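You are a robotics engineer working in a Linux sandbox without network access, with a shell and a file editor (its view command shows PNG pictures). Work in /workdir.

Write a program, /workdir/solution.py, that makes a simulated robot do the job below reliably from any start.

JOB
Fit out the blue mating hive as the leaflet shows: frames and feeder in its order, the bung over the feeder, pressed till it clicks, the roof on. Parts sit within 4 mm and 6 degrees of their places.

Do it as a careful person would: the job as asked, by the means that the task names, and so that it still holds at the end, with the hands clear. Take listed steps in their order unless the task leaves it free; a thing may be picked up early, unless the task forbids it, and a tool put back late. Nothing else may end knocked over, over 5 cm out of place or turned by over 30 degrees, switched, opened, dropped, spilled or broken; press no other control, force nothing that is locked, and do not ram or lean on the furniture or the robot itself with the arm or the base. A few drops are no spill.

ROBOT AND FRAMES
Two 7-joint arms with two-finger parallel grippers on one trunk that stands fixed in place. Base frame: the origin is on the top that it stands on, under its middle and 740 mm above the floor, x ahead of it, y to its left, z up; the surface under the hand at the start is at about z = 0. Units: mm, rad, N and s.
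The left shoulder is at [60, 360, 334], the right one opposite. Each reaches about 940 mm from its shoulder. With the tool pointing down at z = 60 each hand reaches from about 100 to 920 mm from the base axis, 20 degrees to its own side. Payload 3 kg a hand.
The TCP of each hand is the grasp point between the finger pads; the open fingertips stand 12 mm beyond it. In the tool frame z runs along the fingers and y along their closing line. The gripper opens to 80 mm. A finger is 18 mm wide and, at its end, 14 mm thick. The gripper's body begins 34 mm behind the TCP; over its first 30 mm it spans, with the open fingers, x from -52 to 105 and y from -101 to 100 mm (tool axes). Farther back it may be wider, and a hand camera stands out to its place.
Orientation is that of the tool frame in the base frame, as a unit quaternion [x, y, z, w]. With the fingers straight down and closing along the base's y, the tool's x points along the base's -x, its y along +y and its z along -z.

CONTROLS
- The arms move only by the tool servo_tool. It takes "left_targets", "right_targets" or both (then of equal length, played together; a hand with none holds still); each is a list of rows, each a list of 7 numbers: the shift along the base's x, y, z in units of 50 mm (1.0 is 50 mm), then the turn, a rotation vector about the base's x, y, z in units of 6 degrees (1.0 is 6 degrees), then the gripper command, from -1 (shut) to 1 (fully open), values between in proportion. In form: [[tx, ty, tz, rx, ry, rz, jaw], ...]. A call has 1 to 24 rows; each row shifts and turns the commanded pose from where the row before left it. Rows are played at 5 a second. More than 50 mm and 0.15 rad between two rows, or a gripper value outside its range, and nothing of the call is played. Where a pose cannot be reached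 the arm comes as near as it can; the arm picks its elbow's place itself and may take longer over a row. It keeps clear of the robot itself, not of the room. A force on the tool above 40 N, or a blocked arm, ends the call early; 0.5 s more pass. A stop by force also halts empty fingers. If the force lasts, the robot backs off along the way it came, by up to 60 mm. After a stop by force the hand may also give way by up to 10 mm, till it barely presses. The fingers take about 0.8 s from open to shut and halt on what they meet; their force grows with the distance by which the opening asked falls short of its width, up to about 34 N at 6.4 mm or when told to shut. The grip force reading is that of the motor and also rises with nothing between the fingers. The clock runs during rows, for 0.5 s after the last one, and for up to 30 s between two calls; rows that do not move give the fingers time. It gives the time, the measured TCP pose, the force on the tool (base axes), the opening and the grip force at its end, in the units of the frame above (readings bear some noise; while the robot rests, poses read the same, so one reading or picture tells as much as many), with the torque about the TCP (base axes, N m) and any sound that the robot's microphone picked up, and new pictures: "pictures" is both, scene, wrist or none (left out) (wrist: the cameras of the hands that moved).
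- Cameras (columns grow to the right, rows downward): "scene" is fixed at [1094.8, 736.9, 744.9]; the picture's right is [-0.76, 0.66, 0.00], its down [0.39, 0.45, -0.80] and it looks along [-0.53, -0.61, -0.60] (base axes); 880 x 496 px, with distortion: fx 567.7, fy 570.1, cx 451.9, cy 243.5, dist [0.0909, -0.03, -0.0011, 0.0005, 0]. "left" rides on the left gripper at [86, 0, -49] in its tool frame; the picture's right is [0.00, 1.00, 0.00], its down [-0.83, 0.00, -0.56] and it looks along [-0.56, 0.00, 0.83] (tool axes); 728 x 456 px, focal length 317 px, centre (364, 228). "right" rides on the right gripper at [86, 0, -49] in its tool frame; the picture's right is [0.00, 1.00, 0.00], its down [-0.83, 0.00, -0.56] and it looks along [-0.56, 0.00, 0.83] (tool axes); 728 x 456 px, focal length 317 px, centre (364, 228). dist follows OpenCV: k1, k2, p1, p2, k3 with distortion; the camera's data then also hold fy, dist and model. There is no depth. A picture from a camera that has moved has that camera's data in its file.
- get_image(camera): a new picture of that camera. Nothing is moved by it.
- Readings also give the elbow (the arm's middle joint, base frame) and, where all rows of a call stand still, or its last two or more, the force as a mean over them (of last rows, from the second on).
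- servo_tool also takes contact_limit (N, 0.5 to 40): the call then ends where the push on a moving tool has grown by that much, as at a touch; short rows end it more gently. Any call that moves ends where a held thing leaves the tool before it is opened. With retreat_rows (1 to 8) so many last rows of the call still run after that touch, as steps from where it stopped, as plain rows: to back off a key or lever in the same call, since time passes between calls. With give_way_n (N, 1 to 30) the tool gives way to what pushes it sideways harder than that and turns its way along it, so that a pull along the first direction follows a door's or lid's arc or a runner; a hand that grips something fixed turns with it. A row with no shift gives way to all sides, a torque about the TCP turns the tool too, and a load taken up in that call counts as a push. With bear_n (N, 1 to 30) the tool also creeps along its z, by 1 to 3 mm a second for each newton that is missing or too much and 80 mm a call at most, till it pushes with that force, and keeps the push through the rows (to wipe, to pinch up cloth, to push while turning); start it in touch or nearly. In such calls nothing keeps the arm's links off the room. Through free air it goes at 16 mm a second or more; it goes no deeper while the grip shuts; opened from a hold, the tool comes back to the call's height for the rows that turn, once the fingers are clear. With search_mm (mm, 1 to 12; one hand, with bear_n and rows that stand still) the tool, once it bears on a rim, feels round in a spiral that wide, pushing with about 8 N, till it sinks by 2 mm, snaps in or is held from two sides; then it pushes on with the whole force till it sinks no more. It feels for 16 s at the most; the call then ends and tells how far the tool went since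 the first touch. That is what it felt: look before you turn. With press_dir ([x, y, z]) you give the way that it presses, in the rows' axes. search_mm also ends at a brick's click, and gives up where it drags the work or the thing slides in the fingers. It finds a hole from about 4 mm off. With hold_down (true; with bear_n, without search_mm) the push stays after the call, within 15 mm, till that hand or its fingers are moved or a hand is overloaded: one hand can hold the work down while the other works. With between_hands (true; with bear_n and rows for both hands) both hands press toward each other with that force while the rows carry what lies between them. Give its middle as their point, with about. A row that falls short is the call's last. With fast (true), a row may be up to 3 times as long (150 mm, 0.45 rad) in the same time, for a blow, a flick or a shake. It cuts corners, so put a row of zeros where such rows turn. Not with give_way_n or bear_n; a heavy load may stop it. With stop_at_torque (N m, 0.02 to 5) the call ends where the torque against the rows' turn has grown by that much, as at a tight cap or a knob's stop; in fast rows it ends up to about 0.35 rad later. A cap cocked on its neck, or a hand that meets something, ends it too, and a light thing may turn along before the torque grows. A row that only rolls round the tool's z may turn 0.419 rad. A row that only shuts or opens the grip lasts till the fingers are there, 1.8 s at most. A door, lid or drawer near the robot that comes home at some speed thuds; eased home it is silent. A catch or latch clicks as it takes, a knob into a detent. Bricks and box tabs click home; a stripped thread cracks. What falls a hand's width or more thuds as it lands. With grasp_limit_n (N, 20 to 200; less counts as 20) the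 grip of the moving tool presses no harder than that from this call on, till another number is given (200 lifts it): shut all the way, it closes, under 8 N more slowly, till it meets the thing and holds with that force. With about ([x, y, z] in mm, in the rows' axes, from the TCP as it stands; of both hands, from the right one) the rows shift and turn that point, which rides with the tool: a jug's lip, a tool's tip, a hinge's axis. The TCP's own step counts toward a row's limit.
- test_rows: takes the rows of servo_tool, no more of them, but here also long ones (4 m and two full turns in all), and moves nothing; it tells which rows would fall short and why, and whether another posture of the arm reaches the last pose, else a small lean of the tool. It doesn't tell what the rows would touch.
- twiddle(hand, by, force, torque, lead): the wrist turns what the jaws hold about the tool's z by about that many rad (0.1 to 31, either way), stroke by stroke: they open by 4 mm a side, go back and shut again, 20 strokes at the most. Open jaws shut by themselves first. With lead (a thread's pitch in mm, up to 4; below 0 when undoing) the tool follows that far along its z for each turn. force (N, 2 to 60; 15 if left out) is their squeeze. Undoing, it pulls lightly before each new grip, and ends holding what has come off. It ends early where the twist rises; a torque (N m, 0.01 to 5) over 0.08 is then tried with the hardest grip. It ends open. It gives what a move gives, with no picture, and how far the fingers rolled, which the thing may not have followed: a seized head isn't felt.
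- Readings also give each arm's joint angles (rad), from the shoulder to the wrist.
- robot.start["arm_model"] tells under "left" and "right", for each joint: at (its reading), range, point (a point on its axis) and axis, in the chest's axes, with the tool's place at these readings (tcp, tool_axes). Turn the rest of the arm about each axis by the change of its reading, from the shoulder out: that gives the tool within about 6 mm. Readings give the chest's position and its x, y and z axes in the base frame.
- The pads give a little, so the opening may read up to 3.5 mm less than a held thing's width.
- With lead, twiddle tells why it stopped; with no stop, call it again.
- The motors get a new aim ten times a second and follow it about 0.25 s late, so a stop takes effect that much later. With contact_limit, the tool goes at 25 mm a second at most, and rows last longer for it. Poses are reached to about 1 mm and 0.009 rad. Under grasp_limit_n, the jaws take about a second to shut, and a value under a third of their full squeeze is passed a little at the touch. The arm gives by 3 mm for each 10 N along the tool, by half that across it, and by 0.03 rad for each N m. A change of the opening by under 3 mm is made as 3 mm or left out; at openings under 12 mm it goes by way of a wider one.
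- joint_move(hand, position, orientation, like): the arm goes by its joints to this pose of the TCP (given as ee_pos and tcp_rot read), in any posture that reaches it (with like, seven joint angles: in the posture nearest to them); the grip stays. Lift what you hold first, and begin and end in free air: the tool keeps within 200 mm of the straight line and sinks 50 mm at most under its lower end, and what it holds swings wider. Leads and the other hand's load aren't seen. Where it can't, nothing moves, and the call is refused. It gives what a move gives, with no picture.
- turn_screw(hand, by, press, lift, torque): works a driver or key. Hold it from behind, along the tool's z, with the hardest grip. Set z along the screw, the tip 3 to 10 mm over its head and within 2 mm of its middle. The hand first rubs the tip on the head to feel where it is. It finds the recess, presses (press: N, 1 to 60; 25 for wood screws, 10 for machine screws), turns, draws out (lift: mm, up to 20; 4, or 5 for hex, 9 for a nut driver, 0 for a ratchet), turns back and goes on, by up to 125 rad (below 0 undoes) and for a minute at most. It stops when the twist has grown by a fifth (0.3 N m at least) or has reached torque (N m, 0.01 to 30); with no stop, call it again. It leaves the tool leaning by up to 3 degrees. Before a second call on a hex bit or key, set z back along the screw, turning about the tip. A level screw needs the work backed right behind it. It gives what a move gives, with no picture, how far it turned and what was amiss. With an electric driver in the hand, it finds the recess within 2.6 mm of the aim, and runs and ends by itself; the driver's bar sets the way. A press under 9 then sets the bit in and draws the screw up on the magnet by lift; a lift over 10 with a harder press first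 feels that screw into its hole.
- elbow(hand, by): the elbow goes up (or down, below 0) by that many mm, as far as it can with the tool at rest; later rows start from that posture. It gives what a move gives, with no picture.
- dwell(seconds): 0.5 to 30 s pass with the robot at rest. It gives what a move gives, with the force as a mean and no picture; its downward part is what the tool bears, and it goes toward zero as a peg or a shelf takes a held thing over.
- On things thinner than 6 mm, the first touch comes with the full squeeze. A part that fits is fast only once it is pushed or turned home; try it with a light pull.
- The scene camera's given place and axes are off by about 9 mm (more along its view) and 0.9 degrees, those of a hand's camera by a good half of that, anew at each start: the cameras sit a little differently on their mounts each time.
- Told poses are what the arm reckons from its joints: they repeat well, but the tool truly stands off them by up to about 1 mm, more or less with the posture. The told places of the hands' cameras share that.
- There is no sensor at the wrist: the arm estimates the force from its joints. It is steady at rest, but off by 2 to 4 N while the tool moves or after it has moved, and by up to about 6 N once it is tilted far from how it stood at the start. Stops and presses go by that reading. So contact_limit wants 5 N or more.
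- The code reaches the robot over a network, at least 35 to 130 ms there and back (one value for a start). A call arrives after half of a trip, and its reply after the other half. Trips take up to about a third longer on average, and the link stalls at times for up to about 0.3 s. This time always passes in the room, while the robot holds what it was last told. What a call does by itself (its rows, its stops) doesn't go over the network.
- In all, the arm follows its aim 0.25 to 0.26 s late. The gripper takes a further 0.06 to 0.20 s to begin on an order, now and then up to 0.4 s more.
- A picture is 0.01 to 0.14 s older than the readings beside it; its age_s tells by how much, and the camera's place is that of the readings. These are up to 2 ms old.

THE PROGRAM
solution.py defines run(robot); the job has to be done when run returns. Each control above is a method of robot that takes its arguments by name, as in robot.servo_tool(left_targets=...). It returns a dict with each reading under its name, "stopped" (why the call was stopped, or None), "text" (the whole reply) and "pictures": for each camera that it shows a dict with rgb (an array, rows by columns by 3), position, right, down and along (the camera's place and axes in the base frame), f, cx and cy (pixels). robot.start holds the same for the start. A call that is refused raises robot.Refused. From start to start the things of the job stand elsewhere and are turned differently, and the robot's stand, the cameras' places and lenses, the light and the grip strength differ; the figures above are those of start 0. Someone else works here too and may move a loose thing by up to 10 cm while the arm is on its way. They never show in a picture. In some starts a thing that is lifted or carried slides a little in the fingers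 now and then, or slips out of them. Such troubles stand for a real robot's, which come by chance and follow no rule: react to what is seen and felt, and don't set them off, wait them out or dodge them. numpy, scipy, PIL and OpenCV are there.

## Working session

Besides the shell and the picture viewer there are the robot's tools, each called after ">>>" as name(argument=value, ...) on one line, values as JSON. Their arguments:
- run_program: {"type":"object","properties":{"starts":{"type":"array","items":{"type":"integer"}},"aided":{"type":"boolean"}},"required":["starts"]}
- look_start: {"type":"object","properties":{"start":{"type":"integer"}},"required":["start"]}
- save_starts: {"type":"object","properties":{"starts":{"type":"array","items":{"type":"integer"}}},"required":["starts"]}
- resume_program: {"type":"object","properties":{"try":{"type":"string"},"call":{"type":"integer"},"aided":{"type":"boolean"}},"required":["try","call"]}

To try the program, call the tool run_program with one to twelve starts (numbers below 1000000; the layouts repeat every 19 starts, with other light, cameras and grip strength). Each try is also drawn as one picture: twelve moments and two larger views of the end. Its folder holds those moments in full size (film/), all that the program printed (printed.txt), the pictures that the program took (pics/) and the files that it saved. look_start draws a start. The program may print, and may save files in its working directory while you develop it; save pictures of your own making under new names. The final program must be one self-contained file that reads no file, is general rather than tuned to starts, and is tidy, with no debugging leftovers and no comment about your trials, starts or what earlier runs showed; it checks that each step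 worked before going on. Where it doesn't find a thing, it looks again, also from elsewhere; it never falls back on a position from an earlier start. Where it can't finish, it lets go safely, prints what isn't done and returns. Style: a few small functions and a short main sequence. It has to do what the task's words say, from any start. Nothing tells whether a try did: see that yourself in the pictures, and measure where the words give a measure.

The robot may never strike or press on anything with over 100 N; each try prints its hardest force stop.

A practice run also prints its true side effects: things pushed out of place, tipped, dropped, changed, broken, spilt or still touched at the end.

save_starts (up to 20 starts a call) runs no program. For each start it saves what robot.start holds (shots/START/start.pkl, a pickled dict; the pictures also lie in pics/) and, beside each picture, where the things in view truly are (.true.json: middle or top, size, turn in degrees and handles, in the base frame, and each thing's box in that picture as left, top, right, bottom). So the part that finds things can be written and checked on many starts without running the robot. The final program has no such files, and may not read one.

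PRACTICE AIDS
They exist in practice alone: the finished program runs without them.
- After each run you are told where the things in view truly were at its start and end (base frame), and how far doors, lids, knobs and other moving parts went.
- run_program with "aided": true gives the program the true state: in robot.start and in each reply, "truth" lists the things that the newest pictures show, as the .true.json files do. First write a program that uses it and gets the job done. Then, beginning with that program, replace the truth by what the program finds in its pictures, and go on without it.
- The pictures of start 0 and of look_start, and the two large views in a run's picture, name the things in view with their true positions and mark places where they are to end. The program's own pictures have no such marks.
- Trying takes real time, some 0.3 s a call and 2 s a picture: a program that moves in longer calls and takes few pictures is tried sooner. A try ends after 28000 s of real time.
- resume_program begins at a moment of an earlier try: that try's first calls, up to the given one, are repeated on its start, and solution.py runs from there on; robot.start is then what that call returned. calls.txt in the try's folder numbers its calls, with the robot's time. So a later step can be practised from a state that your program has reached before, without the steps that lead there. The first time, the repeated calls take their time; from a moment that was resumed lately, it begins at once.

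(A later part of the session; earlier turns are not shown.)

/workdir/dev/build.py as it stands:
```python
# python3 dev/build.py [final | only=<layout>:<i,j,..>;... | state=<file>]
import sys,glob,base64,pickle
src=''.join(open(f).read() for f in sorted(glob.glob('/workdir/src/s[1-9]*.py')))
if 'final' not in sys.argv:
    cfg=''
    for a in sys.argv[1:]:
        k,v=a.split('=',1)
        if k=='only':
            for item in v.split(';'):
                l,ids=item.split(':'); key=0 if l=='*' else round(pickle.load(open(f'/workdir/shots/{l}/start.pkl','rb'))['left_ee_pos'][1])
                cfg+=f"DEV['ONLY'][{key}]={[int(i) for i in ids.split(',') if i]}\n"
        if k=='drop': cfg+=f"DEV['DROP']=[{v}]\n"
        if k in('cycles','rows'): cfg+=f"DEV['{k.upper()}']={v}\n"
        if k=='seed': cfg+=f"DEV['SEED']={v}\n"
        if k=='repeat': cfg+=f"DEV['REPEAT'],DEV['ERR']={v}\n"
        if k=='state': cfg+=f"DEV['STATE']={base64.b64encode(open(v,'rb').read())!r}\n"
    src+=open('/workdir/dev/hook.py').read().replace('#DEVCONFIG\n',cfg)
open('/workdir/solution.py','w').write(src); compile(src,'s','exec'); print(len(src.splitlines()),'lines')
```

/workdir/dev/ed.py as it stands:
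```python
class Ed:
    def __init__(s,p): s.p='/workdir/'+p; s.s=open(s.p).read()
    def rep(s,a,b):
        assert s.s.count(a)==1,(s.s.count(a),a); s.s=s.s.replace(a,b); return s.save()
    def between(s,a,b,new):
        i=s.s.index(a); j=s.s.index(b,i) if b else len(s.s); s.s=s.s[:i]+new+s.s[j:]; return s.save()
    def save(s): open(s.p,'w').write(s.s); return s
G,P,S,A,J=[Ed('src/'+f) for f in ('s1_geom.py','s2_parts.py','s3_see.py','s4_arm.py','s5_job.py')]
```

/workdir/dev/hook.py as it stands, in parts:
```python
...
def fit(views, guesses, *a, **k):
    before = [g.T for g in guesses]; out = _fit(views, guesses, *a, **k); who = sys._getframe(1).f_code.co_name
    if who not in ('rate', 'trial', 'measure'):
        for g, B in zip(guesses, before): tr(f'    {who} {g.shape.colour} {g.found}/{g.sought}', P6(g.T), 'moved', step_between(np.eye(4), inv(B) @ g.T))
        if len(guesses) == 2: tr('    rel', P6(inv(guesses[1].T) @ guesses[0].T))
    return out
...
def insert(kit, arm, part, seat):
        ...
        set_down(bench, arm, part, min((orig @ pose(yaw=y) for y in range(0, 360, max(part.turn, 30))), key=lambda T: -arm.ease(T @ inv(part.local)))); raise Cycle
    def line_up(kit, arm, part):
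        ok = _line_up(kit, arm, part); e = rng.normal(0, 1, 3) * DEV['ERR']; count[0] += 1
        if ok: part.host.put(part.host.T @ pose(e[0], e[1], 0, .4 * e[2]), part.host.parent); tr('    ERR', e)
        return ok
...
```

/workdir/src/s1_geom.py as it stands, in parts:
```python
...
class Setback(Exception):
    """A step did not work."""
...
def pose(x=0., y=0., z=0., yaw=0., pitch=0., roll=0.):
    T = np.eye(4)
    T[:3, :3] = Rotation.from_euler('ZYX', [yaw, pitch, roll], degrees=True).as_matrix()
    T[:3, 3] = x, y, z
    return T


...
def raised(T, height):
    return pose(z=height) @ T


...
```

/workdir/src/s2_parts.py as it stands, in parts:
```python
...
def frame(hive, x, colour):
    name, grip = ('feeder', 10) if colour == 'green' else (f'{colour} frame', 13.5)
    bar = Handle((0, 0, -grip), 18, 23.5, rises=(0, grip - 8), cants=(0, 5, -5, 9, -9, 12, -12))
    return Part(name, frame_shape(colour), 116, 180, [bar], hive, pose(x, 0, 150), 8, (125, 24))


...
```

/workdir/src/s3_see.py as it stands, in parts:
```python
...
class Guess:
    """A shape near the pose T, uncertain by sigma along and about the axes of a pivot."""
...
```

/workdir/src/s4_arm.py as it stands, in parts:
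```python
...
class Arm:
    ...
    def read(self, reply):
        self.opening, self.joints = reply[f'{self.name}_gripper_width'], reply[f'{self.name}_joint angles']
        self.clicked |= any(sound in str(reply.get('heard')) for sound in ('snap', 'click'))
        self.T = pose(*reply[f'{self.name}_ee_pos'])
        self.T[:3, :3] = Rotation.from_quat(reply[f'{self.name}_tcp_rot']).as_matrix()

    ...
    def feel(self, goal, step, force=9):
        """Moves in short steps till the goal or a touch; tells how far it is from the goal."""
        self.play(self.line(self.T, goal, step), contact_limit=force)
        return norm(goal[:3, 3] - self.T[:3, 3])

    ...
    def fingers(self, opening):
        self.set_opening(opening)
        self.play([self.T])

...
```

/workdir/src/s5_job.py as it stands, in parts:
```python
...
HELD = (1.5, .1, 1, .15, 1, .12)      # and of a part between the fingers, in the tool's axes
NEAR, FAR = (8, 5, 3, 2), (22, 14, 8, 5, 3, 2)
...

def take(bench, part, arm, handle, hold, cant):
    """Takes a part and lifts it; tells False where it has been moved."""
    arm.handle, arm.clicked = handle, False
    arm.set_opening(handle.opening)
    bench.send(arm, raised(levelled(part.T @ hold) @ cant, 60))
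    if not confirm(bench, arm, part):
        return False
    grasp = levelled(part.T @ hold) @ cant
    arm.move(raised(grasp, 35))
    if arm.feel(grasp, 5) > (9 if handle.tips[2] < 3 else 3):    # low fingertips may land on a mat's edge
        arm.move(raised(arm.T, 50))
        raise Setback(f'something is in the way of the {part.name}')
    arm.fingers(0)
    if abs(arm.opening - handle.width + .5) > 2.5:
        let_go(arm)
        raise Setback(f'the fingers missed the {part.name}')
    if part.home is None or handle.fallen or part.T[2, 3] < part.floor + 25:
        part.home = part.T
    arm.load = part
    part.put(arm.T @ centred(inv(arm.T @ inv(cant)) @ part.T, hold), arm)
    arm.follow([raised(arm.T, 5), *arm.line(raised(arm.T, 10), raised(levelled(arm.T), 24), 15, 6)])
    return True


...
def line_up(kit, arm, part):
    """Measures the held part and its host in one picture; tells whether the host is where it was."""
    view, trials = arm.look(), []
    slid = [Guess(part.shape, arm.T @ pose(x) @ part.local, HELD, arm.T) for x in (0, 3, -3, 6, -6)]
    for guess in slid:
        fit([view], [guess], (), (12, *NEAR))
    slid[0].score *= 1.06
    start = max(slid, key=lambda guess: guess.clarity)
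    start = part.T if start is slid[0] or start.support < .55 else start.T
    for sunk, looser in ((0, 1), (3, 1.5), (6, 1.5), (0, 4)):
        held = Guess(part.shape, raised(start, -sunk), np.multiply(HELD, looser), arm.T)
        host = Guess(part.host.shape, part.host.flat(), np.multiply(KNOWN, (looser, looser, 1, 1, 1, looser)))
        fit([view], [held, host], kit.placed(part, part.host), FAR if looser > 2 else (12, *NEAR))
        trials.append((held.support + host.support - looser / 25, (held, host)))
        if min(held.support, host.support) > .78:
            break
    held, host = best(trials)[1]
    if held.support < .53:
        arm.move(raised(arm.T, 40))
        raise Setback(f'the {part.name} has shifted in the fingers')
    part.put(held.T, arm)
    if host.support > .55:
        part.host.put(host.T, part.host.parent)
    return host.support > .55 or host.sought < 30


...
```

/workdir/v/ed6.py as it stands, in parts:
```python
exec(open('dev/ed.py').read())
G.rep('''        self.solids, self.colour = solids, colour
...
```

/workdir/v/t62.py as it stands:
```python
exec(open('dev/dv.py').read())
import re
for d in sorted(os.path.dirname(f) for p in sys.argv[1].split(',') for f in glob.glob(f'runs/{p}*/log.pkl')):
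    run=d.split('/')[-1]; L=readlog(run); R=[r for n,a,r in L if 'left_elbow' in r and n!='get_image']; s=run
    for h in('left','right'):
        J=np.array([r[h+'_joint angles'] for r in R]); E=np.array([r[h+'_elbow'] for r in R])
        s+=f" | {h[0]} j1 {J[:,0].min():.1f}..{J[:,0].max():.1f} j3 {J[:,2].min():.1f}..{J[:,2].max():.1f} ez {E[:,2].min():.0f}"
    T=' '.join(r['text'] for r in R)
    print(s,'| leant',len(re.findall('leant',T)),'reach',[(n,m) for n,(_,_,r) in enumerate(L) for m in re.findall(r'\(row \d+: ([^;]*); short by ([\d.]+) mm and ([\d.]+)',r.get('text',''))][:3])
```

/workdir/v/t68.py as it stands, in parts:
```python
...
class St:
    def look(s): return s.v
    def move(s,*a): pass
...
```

```bash
cd /workdir; cp -r src v/src_020b; python3 - <<'EOF'
exec(open('dev/ed.py').read())
J.between('def line_up(kit, arm, part):', '    for sunk, looser in', '''def along_bar(view, frame):
    """The pose of a held frame, which may be gripped farther along its bar than was reckoned."""
    guesses = [Guess(frame.shape, view.tool @ pose(x) @ frame.local, HELD, view.tool) for x in (0, 3, -3, 6, -6)]
    for guess in guesses:
        fit([view], [guess], (), (12, *NEAR))
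    plainest = max(guesses, key=lambda guess: guess.clarity)
    return plainest.T if plainest.support > .55 and plainest.clarity > 1.2 * guesses[0].clarity else frame.T


def line_up(kit, arm, part):
    """Measures the held part and its host in one picture; tells whether the host is where it was."""
    view, trials = arm.look(), []
    start = along_bar(view, part) if part in kit.frames else part.T
''')
J.rep('''    arm.move(raised(grasp, 35))
    if arm.feel(grasp, 5) > (9 if handle.tips[2] < 3 else 3):    # low fingertips may land on a mat's edge
        arm.move(raised(arm.T, 50))
        raise Setback(f'something is in the way of the {part.name}')
    arm.fingers(0)
''','''    if not any(reach_down(arm, grasp @ pose(y=aside)) for aside in (0, 1.5, -1.5)):
        arm.move(raised(arm.T, 50))
        raise Setback(f'something is in the way of the {part.name}')
    arm.fingers(0)
''')
J.rep('''def take(bench, part, arm, handle, hold, cant):''','''def reach_down(arm, grasp):
    """Lowers the open fingers; tells whether they got there. Fingertips near the ground may land on a mat's edge."""
    arm.move(raised(grasp, 35))
    return arm.feel(grasp, 5) < (9 if 0 < arm.handle.tips[2] < 3 else 3)


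def take(bench, part, arm, handle, hold, cant):''')
EOF
cat dev/mocks.sh; cat dev/hook.py | head -120
```

```text
#!/bin/bash
cd /workdir; export OMP_NUM_THREADS=1; a=("$@"); n=$(( (${#a[@]}+1)/2 ))
(timeout 570 python3 dev/mock.py ${a[@]:0:$n} > v/m1.txt 2>&1 &  timeout 570 python3 dev/mock.py ${a[@]:$n} > v/m2.txt 2>&1; wait); cat v/m1.txt v/m2.txt | grep -v -e ' grip ' -e ' seat ' -e ' down ' -e '== start' | cut -c1-130


# ================================================================ DEV ONLY
import pickle, sys, time, zlib, traceback, base64
np.set_printoptions(suppress=True, linewidth=200, precision=1, floatmode='fixed')
DEV = dict(ONLY={}, STATE=None, TRIES=2)
#DEVCONFIG
TR = open('trace.txt', 'w', buffering=1)
def tr(*a): print(*a, file=TR)
def P6(T): return np.r_[T[:3, 3], Rotation.from_matrix(T[:3, :3]).as_euler('ZYX', degrees=True)]
class Recorder:
    def __init__(s, robot):
        s.robot, s.start, s.Refused, s.n, s.t, s.truth = robot, robot.start, robot.Refused, 0, 0, None
        s.f = open('log.pkl', 'wb'); s.dump('start', {}, robot.start)
    def dump(s, name, args, r):
        q = dict(r); q['pictures'] = {c: {**p, 'rgb': zlib.crc32(np.ascontiguousarray(p['rgb']).tobytes())} for c, p in (r.get('pictures') or {}).items()}
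        pickle.dump((name, args, q), s.f); s.f.flush()
    def __getattr__(s, name):
        def call(**args):
            names = [f.name for f in traceback.extract_stack()]
            if name == 'servo_tool' and DEV.get('NOW') and 'insert' in names and 'travel' in names:
                key = [k for k in args if k.endswith('_targets')][0]; rows = [list(r) for r in args[key]]; w = DEV.pop('NOW')
                k = int(RNG.integers(0, min(DEV.get('ROWS', 4), max(1, len(rows) - 2)))); tr(f'    DROP at row {k} of {len(rows)}')
                rows = rows[:k + 3]
                for r in rows[k:]: r[6] = min(1., (w + 14) / 40 - 1)
                r = s.robot.servo_tool(**{key: rows}); s.n += 1; s.dump(name, {key: rows}, r)
                args = {key: [[0, 0, 0, 0, 0, 0, -1.]]}
            r = getattr(s.robot, name)(**args); s.n += 1; s.dump(name, args, r)
            st = '>'.join(f.name for f in traceback.extract_stack()[:-1] if f.name not in ('run', 'attempt', 'install', 'play', 'follow', '<module>', 'look', 'main', 'dev_run') and f.filename == run.__code__.co_filename)
            if name == 'get_image':
                tr(f'#{s.n} {st} PIC {args["camera"]}'); s.truth = r.get('truth')
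            else:
                s.t = r['time_s']; hs = [h for h in ('left', 'right') if args.get(h + '_targets') or args.get('hand') == h] or ['left']
                for h in hs:
                    T = pose(*r[h + '_ee_pos']); T[:3, :3] = Rotation.from_quat(r[h + '_tcp_rot']).as_matrix()
                    o = {k: v for k, v in args.items() if not k.endswith('_targets') and v}
                    extra = {k: v for k, v in r.items() if not k.startswith(('stops so', 'stopped in', 'left', 'right', 'chest', 'pictures', 'text', 'time_s', 'truth', 'taken')) and v is not None}
                    tr(f'#{s.n} t{s.t:.0f} {st} {h[0]}{len(args.get(h + "_targets", []))}', o or '', np.r_[T[:3, 3], tool_angles(T)], 'F', np.array(r[h + '_force']), 'w', r[h + '_gripper_width'], extra or '')
            return r
        return call
_fit = fit
def fit(views, guesses, *a, **k):
    before = [g.T for g in guesses]; out = _fit(views, guesses, *a, **k); who = sys._getframe(1).f_code.co_name
    if who not in ('rate', 'trial', 'measure'):
        for g, B in zip(guesses, before): tr(f'    {who} {g.shape.colour} {g.found}/{g.sought}', P6(g.T), 'moved', step_between(np.eye(4), inv(B) @ g.T))
        if len(guesses) == 2: tr('    rel', P6(inv(guesses[1].T) @ guesses[0].T))
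    return out
_put = Thing.put
def put(s, T, parent=None):
    who = sys._getframe(1).f_code.co_name; _put(s, T, parent)
    L = sys._getframe(1).f_locals
    if who in ('find', 'track_down', 'confirm', 'refresh', 'calibrate') and parent is None: tr(f'    put {who} {s.name}', P6(T), 'mark %.2f' % L.get('mark', L.get('support', 0)))
Thing.put = put
_attempt = attempt
def state(bench):
    k = bench.kit; idx = lambda p: None if p is None else p.name if isinstance(p, Arm) else k.things.index(p)
    return dict(arms=[(a.mount, a.jaw) for a in bench.arms], things=[(t.local, idx(t.parent)) for t in k.things], homes=[getattr(t, 'home', None) for t in k.things], mat=k.mat)
def restore(bench, S):
    k = bench.kit
    for a, (m, j) in zip(bench.arms, S['arms']): a.mount, a.jaw, a.slack = m, j, (.5, .15)
    while len(k.things) < len(S['things']): k.things.append(Thing('rack', RACK_BAY, 0, 180))
    for t, (l, p) in zip(k.things, S['things']): t.local, t.parent = l, None if p is None else k.things[p]
    for t, h in zip(k.things, S['homes']): t.home = h
    k.mat = S['mat'] if 'mat' in S else apply(k.slide.home, SLIDE.middle)[:2]
    for t in k.things:
        if t.parent is not None: t.floor = t.host.floor + t.seat[2, 3]; t.shape = t.fitted or t.shape
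def attempt(bench, part):
    R = bench.arms[0].robot; i = bench.kit.parts.index(part)
    only = DEV['ONLY'].get(round(R.start['left_ee_pos'][1]), DEV['ONLY'].get(0))
    if only is not None and i not in only: return
    pickle.dump(state(bench), open(f'state_{i}_{R.n}.pkl', 'wb')); tr(f'=== {i} {part.name} from call {R.n}')
    cycles = DEV.get('CYCLES', 1) if i in DEV.get('DROP', ()) else 0; orig = part.T
    try:
        for c in range(cycles):
            DEV['NOW'] = part.handles[0].width; DEV['BACK'] = (bench, orig) if c < cycles - 1 else None; tr(f'--- cycle {c}')
            try: _attempt(bench, part); print('OK')
            except Cycle: print('ok')
        if not cycles: _attempt(bench, part)
    except Setback as e:
        if 'DROP' not in DEV: raise
        print('FAILED', e); put_back(bench); part.astray = False
    finally: DEV['BACK'] = None; DEV.pop('NOW', 0); print(f'{i}@{R.t:.0f}', end=' ')
class Cycle(Exception): pass
_print = print
def print(*a, **k):
    if 'DROP' in DEV and a and 'file' not in k and str(a[0]).startswith('Trying again'): tr('    !! ' + a[0]); return _print(a[0].split(', as ')[1].replace('the ', '').replace('entrance ', '').replace('queen ', '')[:-1] + ';', end=' ')
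    _print(*a, **k)
_insert, _line_up = insert, line_up
def insert(kit, arm, part, seat):
    global line_up
    rng = np.random.default_rng(1); R = arm.robot
    if DEV.get('BACK') and not DEV.get('NOW'):
        arm.travel(part.outside(seat, part.stops[0]) @ inv(part.local), kit); _line_up(kit, arm, part); bench, orig = DEV['BACK']
        set_down(bench, arm, part, min((orig @ pose(yaw=y) for y in range(0, 360, max(part.turn, 30))), key=lambda T: -arm.ease(T @ inv(part.local)))); raise Cycle
    def line_up(kit, arm, part):
        ok = _line_up(kit, arm, part); e = rng.normal(0, 1, 3) * DEV['ERR']; count[0] += 1
        if ok: part.host.put(part.host.T @ pose(e[0], e[1], 0, .4 * e[2]), part.host.parent); tr('    ERR', e)
        return ok
    for k in range(DEV.get('REPEAT', 0)):
        count = [0]
        try: _insert(kit, arm, part, seat); print(f'{count[0] - 1}({part.distance(seat):.1f})', end=' ')
        except Setback: print('X', end=' '); continue
        arm.move(raised(arm.T, part.stops[0] - part.distance(seat)), 15)
    line_up = _line_up; _insert(kit, arm, part, seat)
_run = run
def run(robot):
    global survey
    if DEV['STATE']:
        S = pickle.loads(base64.b64decode(DEV['STATE'])); survey = lambda bench: restore(bench, S)
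        robot.start['pictures'] = {h: dict(position=[0, 0, 0], right=[1, 0, 0], down=[0, 1, 0], along=[0, 0, 1], rgb=np.zeros(1)) for h in ('left', 'right')}
    global RNG; RNG = np.random.default_rng(int(robot.start['pictures']['left']['rgb'].sum()) + DEV.get('SEED', 0))
    _run(Recorder(robot))
```

```bash
cd /workdir; time dev/mocks.sh 0 5 15 3
```

```text
END 0 sim 422 calls 182 pics 58 real 121 seated 12 warn 0
   MOCK t=18 !!arms near
END 5 sim 430 calls 195 pics 64 real 196 seated 12 warn 1
   MOCK t=17 !!arms near
END 15 sim 436 calls 197 pics 63 real 177 seated 12 warn 1
END 3 sim 379 calls 179 pics 61 real 181 seated 12 warn 0
real	6m0.077s
user	11m0.183s
sys	0m2.796s
```

```bash
cd /workdir; python3 dev/build.py; cp -r src v/src_021
```

```text
1488 lines
```

>>> run_program(starts=[89,90,92,93,95,96,97,98,100,105,110,113])

```text
start 89: the program ran to its end; ended at 568 s after 273 calls; force stops 0; side effects: none; picture: runs/021_start89/film.png
truly, at the start (base frame, mm): hive body middle [389.0, 241.0, 79.0], turned 89.0 degrees; floor slide middle [588.0, 121.0, 21.0], turned -5.0 degrees; entrance block middle [605.0, 264.0, 20.0], turned 85.0 degrees; yellow wax frame middle [300.0, 613.0, 69.0], turned 70.0 degrees; brown comb frame middle [272.0, 538.0, 69.0], turned 70.0 degrees; brown comb frame middle [328.0, 688.0, 69.0], turned 70.0 degrees; yellow wax frame middle [342.0, 725.0, 69.0], turned 70.0 degrees; yellow wax frame middle [286.0, 575.0, 69.0], turned 70.0 degrees; frame feeder middle [314.0, 650.0, 69.0], turned 70.0 degrees; crown board middle [514.0, 592.0, 24.0], turned -114.0 degrees; queen cage middle [641.0, -28.0, 46.0], turned 16.0 degrees; hive roof middle [546.0, -259.0, 49.0], turned 82.0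 degrees; cork bung middle [458.0, -54.0, 32.0], turned 90.0 degrees; right hive board middle [392.0, 600.0, 54.0], turned 70.0 degrees; front hive board middle [591.0, 167.0, 5.0], turned 85.0 degrees; left hive board middle [498.0, -163.0, 33.0], turned 90.0 degrees
truly, at the end (base frame, mm): hive body middle [387.0, 241.0, 79.0], turned 90.0 degrees; floor slide middle [414.0, 242.0, 31.0], turned 90.0 degrees; entrance block middle [462.0, 311.0, 54.0], turned 90.0 degrees; yellow wax frame middle [378.0, 295.0, 103.0], turned 90.0 degrees; frame feeder middle [378.0, 331.0, 103.0], turned 90.0 degrees; crown board middle [377.0, 242.0, 164.0], turned 90.0 degrees; queen cage middle [377.0, 206.0, 142.0], turned 90.0 degrees; hive roof middle [378.0, 242.0, 184.0], turned 90.0 degrees; cork bung middle [377.0, 332.0, 162.0], turned 61.0 degrees; right hive board middle [392.0, 600.0, 54.0], turned 70.0 degrees
0@183 1@210 2@239 3@265 4@292 5@316 6@346 7@378 8@408 9@461 10@520 11@563

start 90: the program ran to its end; ended at 523 s after 250 calls; force stops 0; side effects: none; picture: runs/021_start90/film.png
truly, at the start (base frame, mm): hive body middle [395.0, 238.0, 79.0], turned 91.0 degrees; floor slide middle [610.0, 170.0, 21.0], turned 7.0 degrees; entrance block middle [599.0, 314.0, 20.0], turned 97.0 degrees; yellow wax frame middle [401.0, 521.0, 69.0], turned 100.0 degrees; brown comb frame middle [415.0, 442.0, 69.0], turned 100.0 degrees; brown comb frame middle [388.0, 600.0, 69.0], turned 100.0 degrees; yellow wax frame middle [381.0, 639.0, 69.0], turned 100.0 degrees; yellow wax frame middle [408.0, 481.0, 69.0], turned 100.0 degrees; frame feeder middle [395.0, 560.0, 69.0], turned 100.0 degrees; crown board middle [575.0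, 571.0, 24.0], turned 100.0 degrees; queen cage middle [643.0, 21.0, 46.0], turned 85.0 degrees; hive roof middle [507.0, -225.0, 49.0], turned -109.0 degrees; cork bung middle [480.0, 11.0, 32.0], turned 88.0 degrees; left hive board middle [517.0, -99.0, 33.0], turned 88.0 degrees; right hive board middle [487.0, 556.0, 54.0], turned 100.0 degrees; front hive board middle [605.0, 216.0, 5.0], turned 97.0 degrees
truly, at the end (base frame, mm): hive body middle [394.0, 238.0, 79.0], turned 92.0 degrees; floor slide middle [421.0, 238.0, 31.0], turned 92.0 degrees; entrance block middle [466.0, 310.0, 54.0], turned 92.0 degrees; hive roof middle [385.0, 237.0, 184.0], turned -88.0 degrees
0@200 1@226 2@256 3@282 4@306 5@331 6@355 7@381 8@408 9@436 10@485 11@519

start 92: the program ran to its end; ended at 645 s after 283 calls; force stops 0; side effects: none; picture: runs/021_start92/film.png
truly, at the start (base frame, mm): hive body middle [397.0, -12.0, 79.0], turned 93.0 degrees; floor slide middle [593.0, -41.0, 21.0], turned -4.0 degrees; entrance block middle [609.0, 102.0, 20.0], turned 86.0 degrees; yellow wax frame middle [393.0, 323.0, 69.0], turned 97.0 degrees; brown comb frame middle [403.0, 243.0, 69.0], turned 97.0 degrees; brown comb frame middle [383.0, 402.0, 69.0], turned 97.0 degrees; yellow wax frame middle [378.0, 442.0, 69.0], turned 97.0 degrees; yellow wax frame middle [398.0, 283.0, 69.0], turned 97.0 degrees; frame feeder middle [388.0, 362.0, 69.0], turned 97.0 degrees; crown board middle [591.0, 372.0, 24.0], turned 89.0 degrees; queen cage middle [583.0, -245.0, 50.0], turned 84.0 degrees; hive roof middle [517.0, -391.0, 49.0], turned 174.0 degrees; cork bung middle [493.0, -235.0, 32.0], turned 84.0 degrees; front hive board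 middle [596.0, 5.0, 5.0], turned 86.0 degrees; stone dish middle [420.0, 750.0, 146.0], turned 166.0 degrees; right hive board middle [479.0, 354.0, 54.0], turned 97.0 degrees
truly, at the end (base frame, mm): hive body middle [395.0, -14.0, 79.0], turned 94.0 degrees; floor slide middle [422.0, -13.0, 31.0], turned 93.0 degrees; entrance block middle [465.0, 61.0, 54.0], turned 93.0 degrees; yellow wax frame middle [382.0, 39.0, 103.0], turned 94.0 degrees; frame feeder middle [380.0, 75.0, 103.0], turned 93.0 degrees; crown board middle [386.0, -15.0, 164.0], turned 94.0 degrees; queen cage middle [388.0, -50.0, 142.0], turned 94.0 degrees; hive roof middle [386.0, -14.0, 184.0], turned -86.0 degrees; cork bung middle [380.0, 75.0, 162.0], turned 58.0 degrees; new carrot seed tin middle [230.0, 730.0, 141.0], turned 106.0 degrees; stone dish middle [420.0, 750.0, 146.0], turned 166.0 degrees; new spinach seed tin middle [230.0, 782.0, 141.0], turned 88.0 degrees; new squash seed tin middle [230.0, 834.0, 141.0], turned 85.0 degrees
0@215 1@252 2@280 3@310 4@340 5@367 6@396 7@424 Trying again, as the crown board slipped out.
8@490 9@546 10@601 11@640

start 93: the program ran to its end; ended at 621 s after 279 calls; force stops 0; side effects: none; picture: runs/021_start93/film.png
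truly, at the start (base frame, mm): hive body middle [393.0, -21.0, 79.0], turned 93.0 degrees; floor slide middle [614.0, -56.0, 21.0], turned 2.0 degrees; entrance block middle [614.0, 88.0, 20.0], turned 92.0 degrees; yellow wax frame middle [399.0, 355.0, 69.0], turned 84.0 degrees; brown comb frame middle [391.0, 276.0, 69.0], turned 84.0 degrees; brown comb frame middle [407.0, 435.0, 69.0], turned 84.0 degrees; yellow wax frame middle [411.0, 475.0, 69.0], turned 84.0 degrees; yellow wax frame middle [395.0, 316.0, 69.0], turned 84.0 degrees; frame feeder middle [403.0, 395.0, 69.0], turned 84.0 degrees; crown board middle [603.0, 400.0, 24.0], turned 78.0 degrees; queen cage middle [641.0, -244.0, 46.0], turned -159.0 degrees; hive roof middle [521.0, -411.0, 49.0], turned -179.0 degrees; cork bung middle [477.0, -261.0, 32.0], turned 91.0 degrees; right hive board middle [490.0, 366.0, 54.0], turned 84.0 degrees; stone dish middle [420.0, 750.0, 146.0], turned 166.0 degrees; front hive board middle [612.0, -10.0, 5.0], turned 92.0 degrees
truly, at the end (base frame, mm): hive body middle [391.0, -21.0, 79.0], turned 94.0 degrees; floor slide middle [418.0, -18.0, 31.0], turned 94.0 degrees; entrance block middle [461.0, 55.0, 54.0], turned 94.0 degrees; yellow wax frame middle [378.0, 33.0, 103.0], turned 94.0 degrees; frame feeder middle [376.0, 69.0, 103.0], turned 94.0 degrees; crown board middle [382.0, -21.0, 164.0], turned 94.0 degrees; queen cage middle [384.0, -56.0, 142.0], turned -86.0 degrees; hive roof middle [382.0, -20.0, 184.0], turned -86.0 degrees; cork bung middle [376.0, 69.0, 162.0], turned 65.0 degrees; new carrot seed tin middle [230.0, 730.0, 141.0], turned 106.0 degrees; stone dish middle [420.0, 750.0, 146.0], turned 166.0 degrees;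 new spinach seed tin middle [230.0, 782.0, 141.0], turned 88.0 degrees
0@239 1@276 2@304 3@332 4@358 5@384 6@411 7@438 8@467 9@504 10@576 11@617

start 95: the program ran to its end; ended at 548 s after 255 calls; force stops 0; side effects: none; picture: runs/021_start95/film.png
truly, at the start (base frame, mm): hive body middle [410.0, -4.0, 79.0], turned 90.0 degrees; floor slide middle [612.0, -42.0, 21.0], turned -97.0 degrees; entrance block middle [620.0, 115.0, 20.0], turned 1.0 degrees; yellow wax frame middle [430.0, 295.0, 69.0], turned 98.0 degrees; brown comb frame middle [441.0, 215.0, 69.0], turned 98.0 degrees; brown comb frame middle [420.0, 374.0, 69.0], turned 98.0 degrees; yellow wax frame middle [414.0, 413.0, 69.0], turned 98.0 degrees; yellow wax frame middle [436.0, 255.0, 69.0], turned 98.0 degrees; frame feeder middle [425.0, 334.0, 69.0], turned 98.0 degrees; crown board middle [601.0, 441.0, 24.0], turned 90.0 degrees; queen cage middle [628.0, -197.0, 46.0], turned -175.0 degrees; hive roof middle [536.0, -437.0, 49.0], turned -76.0 degrees; cork bung middle [489.0, -190.0, 32.0], turned 90.0 degrees; front hive board middle [600.0, 2.0, 5.0], turned 90.0 degrees; right hive board middle [517.0, 327.0, 54.0], turned 98.0 degrees; left hive board middle [529.0, -298.0, 33.0], turned 90.0 degrees
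truly, at the end (base frame, mm): hive body middle [410.0, -4.0, 79.0], turned 92.0 degrees; floor slide middle [438.0, -3.0, 31.0], turned 92.0 degrees; entrance block middle [483.0, 68.0, 54.0], turned 92.0 degrees; frame feeder middle [399.0, 85.0, 103.0], turned 92.0 degrees; crown board middle [402.0, -5.0, 164.0], turned 92.0 degrees; queen cage middle [403.0, -41.0, 142.0], turned -88.0 degrees; hive roof middle [401.0, -4.0, 184.0], turned -88.0 degrees; cork bung middle [399.0, 85.0, 162.0], turned 124.0 degrees; new carrot seed tin middle [230.0, 730.0, 141.0], turned 106.0 degrees; stone dish middle [420.0, 750.0, 146.0], turned 166.0 degrees; new spinach seed tin middle [230.0, 782.0, 141.0], turned 88.0 degrees; new squash seed tin middle [230.0, 834.0, 141.0], turned 85.0 degrees
0@172 1@212 2@252 3@279 4@313 5@339 6@365 7@391 8@419 9@457 10@500 11@543

start 96: the program ran to its end; ended at 493 s after 242 calls; force stops 0; side effects: none; picture: runs/021_start96/film.png
truly, at the start (base frame, mm): hive body middle [392.0, 190.0, 79.0], turned 92.0 degrees; floor slide middle [591.0, 166.0, 21.0], turned -6.0 degrees; entrance block middle [610.0, 309.0, 20.0], turned 84.0 degrees; yellow wax frame middle [389.0, 513.0, 69.0], turned 87.0 degrees; brown comb frame middle [385.0, 434.0, 69.0], turned 87.0 degrees; brown comb frame middle [393.0, 593.0, 69.0], turned 87.0 degrees; yellow wax frame middle [395.0, 633.0, 69.0], turned 87.0 degrees; yellow wax frame middle [387.0, 474.0, 69.0], turned 87.0 degrees; frame feeder middle [391.0, 553.0, 69.0], turned 87.0 degrees; crown board middle [570.0, 525.0, 24.0], turned 87.0 degrees; queen cage middle [632.0, -1.0, 46.0], turned -128.0 degrees; hive roof middle [571.0, -252.0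, 49.0], turned 139.0 degrees; cork bung middle [473.0, -29.0, 32.0], turned 96.0 degrees; right hive board middle [480.0, 529.0, 54.0], turned 87.0 degrees; front hive board middle [595.0, 212.0, 5.0], turned 84.0 degrees; left hive board middle [524.0, -132.0, 33.0], turned 96.0 degrees
truly, at the end (base frame, mm): hive body middle [391.0, 190.0, 79.0], turned 92.0 degrees; floor slide middle [418.0, 190.0, 31.0], turned 92.0 degrees; entrance block middle [463.0, 262.0, 54.0], turned 92.0 degrees; frame feeder middle [379.0, 279.0, 103.0], turned 92.0 degrees; crown board middle [381.0, 190.0, 164.0], turned 92.0 degrees; queen cage middle [382.0, 154.0, 142.0], turned -88.0 degrees; hive roof middle [381.0, 190.0, 184.0], turned 92.0 degrees; cork bung middle [378.0, 280.0, 162.0], turned 124.0 degrees
0@170 1@196 2@226 3@253 4@277 5@301 6@327 7@351 8@378 9@404 10@444 11@488

start 97: the program ran to its end; ended at 559 s after 261 calls; force stops 1, the hardest at 40 N; side effects: none; picture: runs/021_start97/film.png
truly, at the start (base frame, mm): hive body middle [416.0, -93.0, 79.0], turned 90.0 degrees; floor slide middle [612.0, -145.0, 21.0], turned 2.0 degrees; entrance block middle [612.0, -1.0, 20.0], turned 92.0 degrees; yellow wax frame middle [394.0, 207.0, 69.0], turned 92.0 degrees; brown comb frame middle [397.0, 127.0, 69.0], turned 92.0 degrees; brown comb frame middle [392.0, 287.0, 69.0], turned 92.0 degrees; yellow wax frame middle [391.0, 327.0, 69.0], turned 92.0 degrees; yellow wax frame middle [395.0, 167.0, 69.0], turned 92.0 degrees; frame feeder middle [393.0, 247.0, 69.0], turned 92.0 degrees; crown board middle [602.0, 291.0, 24.0], turned 98.0 degrees; queen cage middle [649.0, -331.0, 46.0], turned 85.0 degrees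; hive roof middle [494.0, -543.0, 49.0], turned 94.0 degrees; cork bung middle [486.0, -342.0, 32.0], turned 96.0 degrees; front hive board middle [611.0, -99.0, 5.0], turned 92.0 degrees; right hive board middle [484.0, 230.0, 54.0], turned 92.0 degrees; left hive board middle [536.0, -445.0, 33.0], turned 96.0 degrees
truly, at the end (base frame, mm): hive body middle [415.0, -93.0, 79.0], turned 91.0 degrees; floor slide middle [442.0, -92.0, 31.0], turned 91.0 degrees; entrance block middle [489.0, -22.0, 54.0], turned 91.0 degrees; brown comb frame middle [406.0, -147.0, 103.0], turned 91.0 degrees; frame feeder middle [405.0, -3.0, 103.0], turned 91.0 degrees; crown board middle [405.0, -92.0, 164.0], turned 91.0 degrees; hive roof middle [406.0, -92.0, 184.0], turned 91.0 degrees; cork bung middle [405.0, -2.0, 162.0], turned 125.0 degrees; new carrot seed tin middle [230.0, 630.0, 141.0], turned 106.0 degrees; stone dish middle [420.0, 650.0, 146.0], turned 166.0 degrees; new spinach seed tin middle [230.0, 682.0, 141.0], turned 88.0 degrees; new squash seed tin middle [230.0, 734.0, 141.0], turned 85.0 degrees; hive leaflet middle [235.0, -414.0, 133.0], turned 91.0 degrees
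0@198 1@237 2@264 3@294 4@326 5@350 6@376 7@403 8@431 9@469 10@520 11@554

start 98: the program ran to its end; ended at 608 s after 283 calls; force stops 0; side effects: none; picture: runs/021_start98/film.png
truly, at the start (base frame, mm): hive body middle [401.0, 215.0, 79.0], turned 90.0 degrees; floor slide middle [598.0, 139.0, 21.0], turned -175.0 degrees; entrance block middle [602.0, 287.0, 20.0], turned 90.0 degrees; yellow wax frame middle [404.0, 503.0, 69.0], turned 108.0 degrees; brown comb frame middle [429.0, 427.0, 69.0], turned 108.0 degrees; brown comb frame middle [379.0, 579.0, 69.0], turned 108.0 degrees; yellow wax frame middle [367.0, 617.0, 69.0], turned 108.0 degrees; yellow wax frame middle [417.0, 465.0, 69.0], turned 108.0 degrees; frame feeder middle [392.0, 541.0, 69.0], turned 108.0 degrees; crown board middle [569.0, 578.0, 24.0], turned 108.0 degrees; queen cage middle [621.0, -26.0, 46.0], turned 69.0 degrees; hive roof middle [527.0, -187.0, 49.0], turned -169.0 degrees; cork bung middle [458.0, -45.0, 32.0], turned 101.0 degrees; left hive board middle [519.0, -144.0, 33.0], turned 101.0 degrees; front hive board middle [597.0, 189.0, 5.0], turned 90.0 degrees; right hive board middle [484.0, 550.0, 54.0], turned 108.0 degrees
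truly, at the end (base frame, mm): hive body middle [399.0, 215.0, 79.0], turned 91.0 degrees; floor slide middle [426.0, 216.0, 31.0], turned 91.0 degrees; entrance block middle [473.0, 287.0, 54.0], turned 91.0 degrees; hive roof middle [389.0, 214.0, 184.0], turned -89.0 degrees
0@195 1@222 2@252 3@278 4@305 5@332 6@357 7@383 8@411 9@450 10@508 Trying again, as the roof slipped out.
11@604

start 100: the program ran to its end; ended at 597 s after 269 calls; force stops 0; side effects: none; picture: runs/021_start100/film.png
truly, at the start (base frame, mm): hive body middle [307.0, 277.0, 79.0], turned 179.0 degrees; floor slide middle [580.0, 168.0, 21.0], turned -10.0 degrees; entrance block middle [647.0, 302.0, 20.0], turned -157.0 degrees; yellow wax frame middle [401.0, 504.0, 69.0], turned 90.0 degrees; brown comb frame middle [400.0, 424.0, 69.0], turned 90.0 degrees; brown comb frame middle [401.0, 584.0, 69.0], turned 90.0 degrees; yellow wax frame middle [401.0, 624.0, 69.0], turned 90.0 degrees; yellow wax frame middle [400.0, 464.0, 69.0], turned 90.0 degrees; frame feeder middle [401.0, 544.0, 69.0], turned 90.0 degrees; crown board middle [603.0, 521.0, 24.0], turned 96.0 degrees; queen cage middle [568.0, -49.0, 50.0], turned 93.0 degrees; hive roof middle [526.0, -203.0, 49.0], turned -177.0 degrees; cork bung middle [478.0, -53.0, 32.0], turned 93.0 degrees; right hive board middle [491.0, 523.0, 54.0], turned 90.0 degrees; front hive board middle [588.0, 213.0, 5.0], turned 80.0 degrees; left hive board middle [524.0, -159.0, 33.0], turned 93.0 degrees
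truly, at the end (base frame, mm): hive body middle [381.0, 253.0, 79.0], turned 90.0 degrees; floor slide middle [408.0, 253.0, 31.0], turned 90.0 degrees; entrance block middle [455.0, 323.0, 54.0], turned 90.0 degrees; hive roof middle [372.0, 252.0, 184.0], turned -90.0 degrees
0@259 1@285 2@314 3@339 4@364 5@387 6@415 7@442 8@471 9@501 10@560 11@593

start 105: the program ran to its end; ended at 531 s after 254 calls; force stops 0; side effects: none; picture: runs/021_start105/film.png
truly, at the start (base frame, mm): hive body middle [396.0, 236.0, 79.0], turned 88.0 degrees; floor slide middle [613.0, 128.0, 21.0], turned 3.0 degrees; entrance block middle [610.0, 272.0, 20.0], turned 93.0 degrees; yellow wax frame middle [414.0, 518.0, 69.0], turned 91.0 degrees; brown comb frame middle [415.0, 438.0, 69.0], turned 91.0 degrees; brown comb frame middle [412.0, 598.0, 69.0], turned 91.0 degrees; yellow wax frame middle [411.0, 638.0, 69.0], turned 91.0 degrees; yellow wax frame middle [414.0, 478.0, 69.0], turned 91.0 degrees; frame feeder middle [413.0, 558.0, 69.0], turned 91.0 degrees; crown board middle [593.0, 542.0, 24.0], turned 91.0 degrees; queen cage middle [627.0, -17.0, 46.0], turned 17.0 degrees; hive roof middle [594.0, -216.0, 47.0], turned -85.0 degrees; cork bung middle [457.0, -31.0, 32.0], turned 93.0 degrees; right hive board middle [503.0, 540.0, 54.0], turned 91.0 degrees; front hive board middle [610.0, 174.0, 5.0], turned 93.0 degrees; left hive board middle [503.0, -137.0, 33.0], turned 93.0 degrees
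truly, at the end (base frame, mm): hive body middle [394.0, 237.0, 79.0], turned 89.0 degrees; floor slide middle [421.0, 235.0, 31.0], turned 89.0 degrees; entrance block middle [470.0, 305.0, 54.0], turned 89.0 degrees; frame feeder middle [388.0, 327.0, 103.0], turned 89.0 degrees; crown board middle [385.0, 237.0, 164.0], turned 89.0 degrees; hive roof middle [385.0, 237.0, 184.0], turned -91.0 degrees; cork bung middle [387.0, 327.0, 162.0], turned 124.0 degrees
0@187 1@215 2@243 3@269 4@294 5@319 6@344 7@369 8@397 9@424 10@482 11@525

start 110: the program ran to its end; ended at 646 s after 288 calls; force stops 0; side effects: none; picture: runs/021_start110/film.png
truly, at the start (base frame, mm): hive body middle [320.0, 279.0, 79.0], turned -18.0 degrees; floor slide middle [588.0, 172.0, 21.0], turned -1.0 degrees; entrance block middle [675.0, 328.0, 19.0], turned 7.0 degrees; yellow wax frame middle [387.0, 541.0, 69.0], turned 94.0 degrees; brown comb frame middle [393.0, 462.0, 69.0], turned 94.0 degrees; brown comb frame middle [381.0, 621.0, 69.0], turned 94.0 degrees; yellow wax frame middle [378.0, 661.0, 69.0], turned 94.0 degrees; yellow wax frame middle [390.0, 502.0, 69.0], turned 94.0 degrees; frame feeder middle [384.0, 581.0, 69.0], turned 94.0 degrees; crown board middle [544.0, 636.0, 24.0], turned 94.0 degrees; queen cage middle [651.0, -33.0, 46.0], turned 175.0 degrees; hive roof middle [525.0, -257.0, 49.0], turned -61.0 degrees; cork bung middle [499.0, -45.0, 32.0], turned 87.0 degrees; right hive board middle [475.0, 568.0, 54.0], turned 94.0 degrees; left hive board middle [533.0, -155.0, 33.0], turned 87.0 degrees; hive leaflet middle [217.0, -89.0, 133.0], turned 97.0 degrees
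truly, at the end (base frame, mm): hive body middle [386.0, 264.0, 79.0], turned 91.0 degrees; floor slide middle [413.0, 265.0, 31.0], turned 91.0 degrees; entrance block middle [459.0, 336.0, 54.0], turned 91.0 degrees; yellow wax frame middle [376.0, 317.0, 103.0], turned 91.0 degrees; frame feeder middle [375.0, 354.0, 103.0], turned 91.0 degrees; crown board middle [377.0, 263.0, 164.0], turned 91.0 degrees; queen cage middle [377.0, 228.0, 142.0], turned 91.0 degrees; hive roof middle [378.0, 263.0, 184.0], turned -88.0 degrees; cork bung middle [374.0, 353.0, 162.0], turned 59.0 degrees
0@286 1@313 2@347 3@370 4@396 5@422 6@448 7@480 8@508 9@538 10@598 11@640

start 113: the program ran to its end; ended at 643 s after 287 calls; force stops 1, the hardest at 40 N; side effects: none; picture: runs/021_start113/film.png
truly, at the start (base frame, mm): hive body middle [331.0, 277.0, 79.0], turned 169.0 degrees; floor slide middle [616.0, 138.0, 21.0], turned -83.0 degrees; entrance block middle [556.0, 279.0, 20.0], turned -107.0 degrees; yellow wax frame middle [413.0, 535.0, 69.0], turned 101.0 degrees; brown comb frame middle [429.0, 456.0, 69.0], turned 101.0 degrees; brown comb frame middle [397.0, 613.0, 69.0], turned 101.0 degrees; yellow wax frame middle [389.0, 652.0, 69.0], turned 101.0 degrees; yellow wax frame middle [421.0, 496.0, 69.0], turned 101.0 degrees; frame feeder middle [405.0, 574.0, 69.0], turned 101.0 degrees; crown board middle [585.0, 590.0, 24.0], turned 101.0 degrees; queen cage middle [549.0, -37.0, 50.0], turned 92.0 degrees; hive roof middle [564.0, -202.0, 49.0], turned 176.0 degrees; cork bung middle [459.0, -40.0, 32.0], turned 92.0 degrees; right hive board middle [497.0, 572.0, 54.0], turned 101.0 degrees; front hive board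 middle [593.0, 178.0, 5.0], turned 91.0 degrees; left hive board middle [504.0, -147.0, 33.0], turned 92.0 degrees
truly, at the end (base frame, mm): hive body middle [398.0, 276.0, 79.0], turned 90.0 degrees; floor slide middle [425.0, 275.0, 31.0], turned 90.0 degrees; entrance block middle [473.0, 346.0, 54.0], turned 90.0 degrees; hive roof middle [390.0, 275.0, 184.0], turned 90.0 degrees
0@312 1@337 2@366 3@392 4@416 5@443 6@468 7@494 8@522 9@552 10@609 11@639
```

View /workdir/runs/021_start98/film.png

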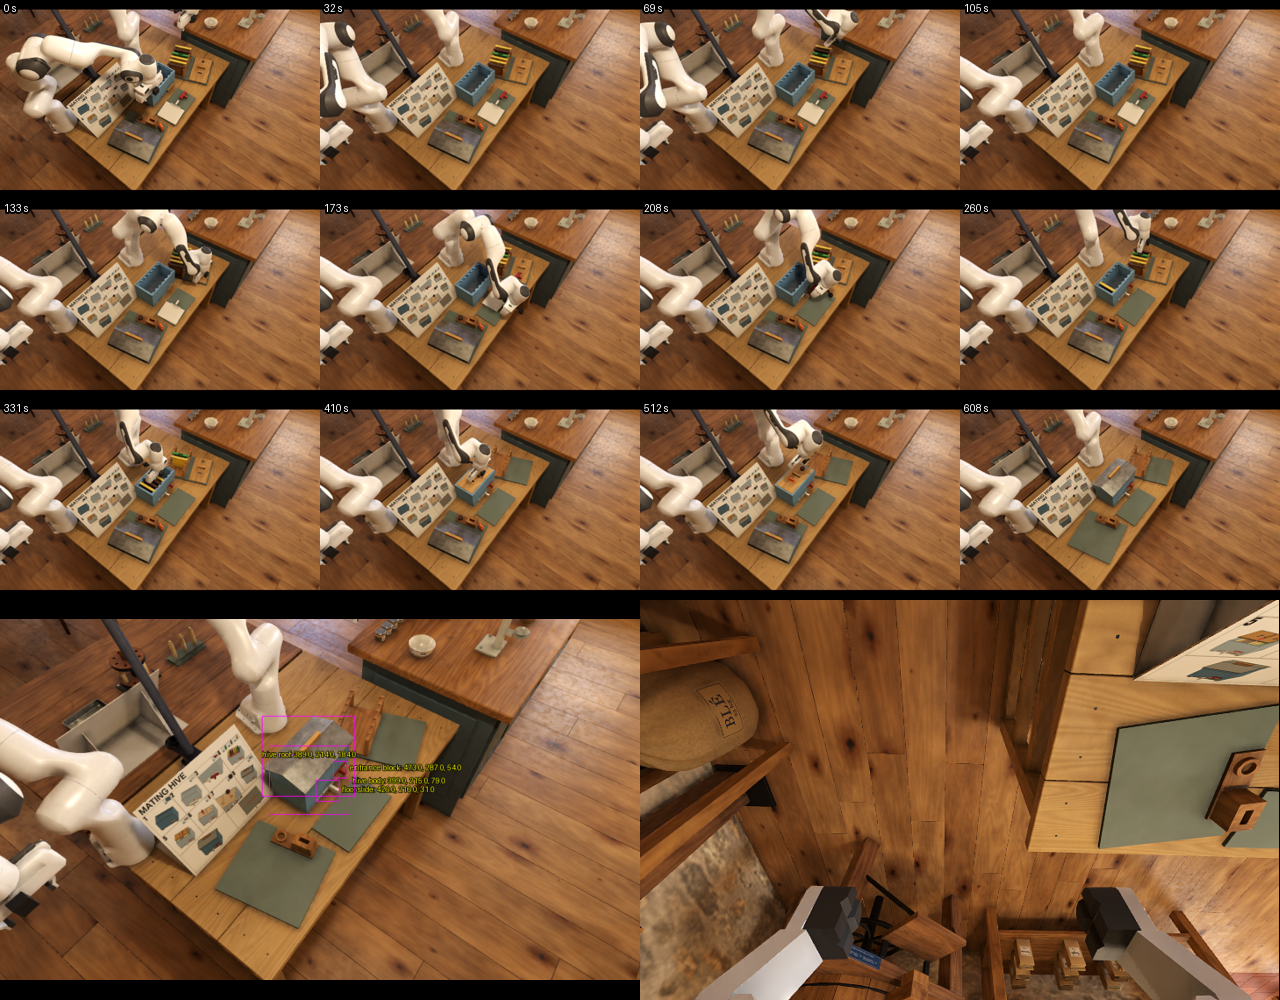

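```bash
cd /workdir; for s in 97 113; do grep -n "stopped" runs/021_start$s/trace.txt | grep -v -i "touch\|contact" | cut -c1-330; done; echo; grep -c "stopped" runs/021_start*/trace.txt; python3 v/t62.py 021 2>&1 | tail -5
```

```text
304:#144 t325 let_go>release>fingers l1  [ 403.2 -110.2  149.8 -179.3    1.9    0.2] F [0.5 1.1 0.2] w 19.4 {'stopped': 'stopped in row 1 (left hand): the force on the tool passed its limit at 40 N (the readings are from after the stop); the commanded pose is now the measured one'}
522:#240 t535 take>fingers l1  [ 547.3  -36.8   82.4 -178.1   -0.2   -0.1] F [-0.9  2.9  1.5] w 12.2 {'stopped': 'stopped in row 1 (left hand): the force on the tool passed its limit at 40 N (the readings are from after the stop); the commanded pose is now the measured one'}

runs/021_start100/trace.txt:0
runs/021_start105/trace.txt:1
runs/021_start110/trace.txt:6
runs/021_start113/trace.txt:3
runs/021_start89/trace.txt:3
runs/021_start90/trace.txt:0
runs/021_start92/trace.txt:5
runs/021_start93/trace.txt:2
runs/021_start95/trace.txt:1
runs/021_start96/trace.txt:3
runs/021_start97/trace.txt:4
runs/021_start98/trace.txt:5
021_start93 | l j1 -0.6..1.0 j3 -0.8..1.2 ez 424 | r j1 -0.5..1.0 j3 -0.7..0.3 ez 416 | leant 1 reach []
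021_start95 | l j1 -0.5..2.3 j3 -2.3..0.2 ez 391 | r j1 -0.5..0.9 j3 -0.7..0.4 ez 465 | leant 1 reach []
021_start96 | l j1 -2.6..1.0 j3 -0.7..2.4 ez 470 | r j1 -0.8..1.0 j3 -0.6..0.6 ez 533 | leant 0 reach []
021_start97 | l j1 -0.8..0.9 j3 -0.6..0.5 ez 482 | r j1 -1.1..0.9 j3 -0.7..0.8 ez 425 | leant 0 reach []
021_start98 | l j1 -2.4..1.0 j3 -0.8..2.4 ez 429 | r j1 -0.7..0.8 j3 -0.7..0.7 ez 535 | leant 0 reach []
```

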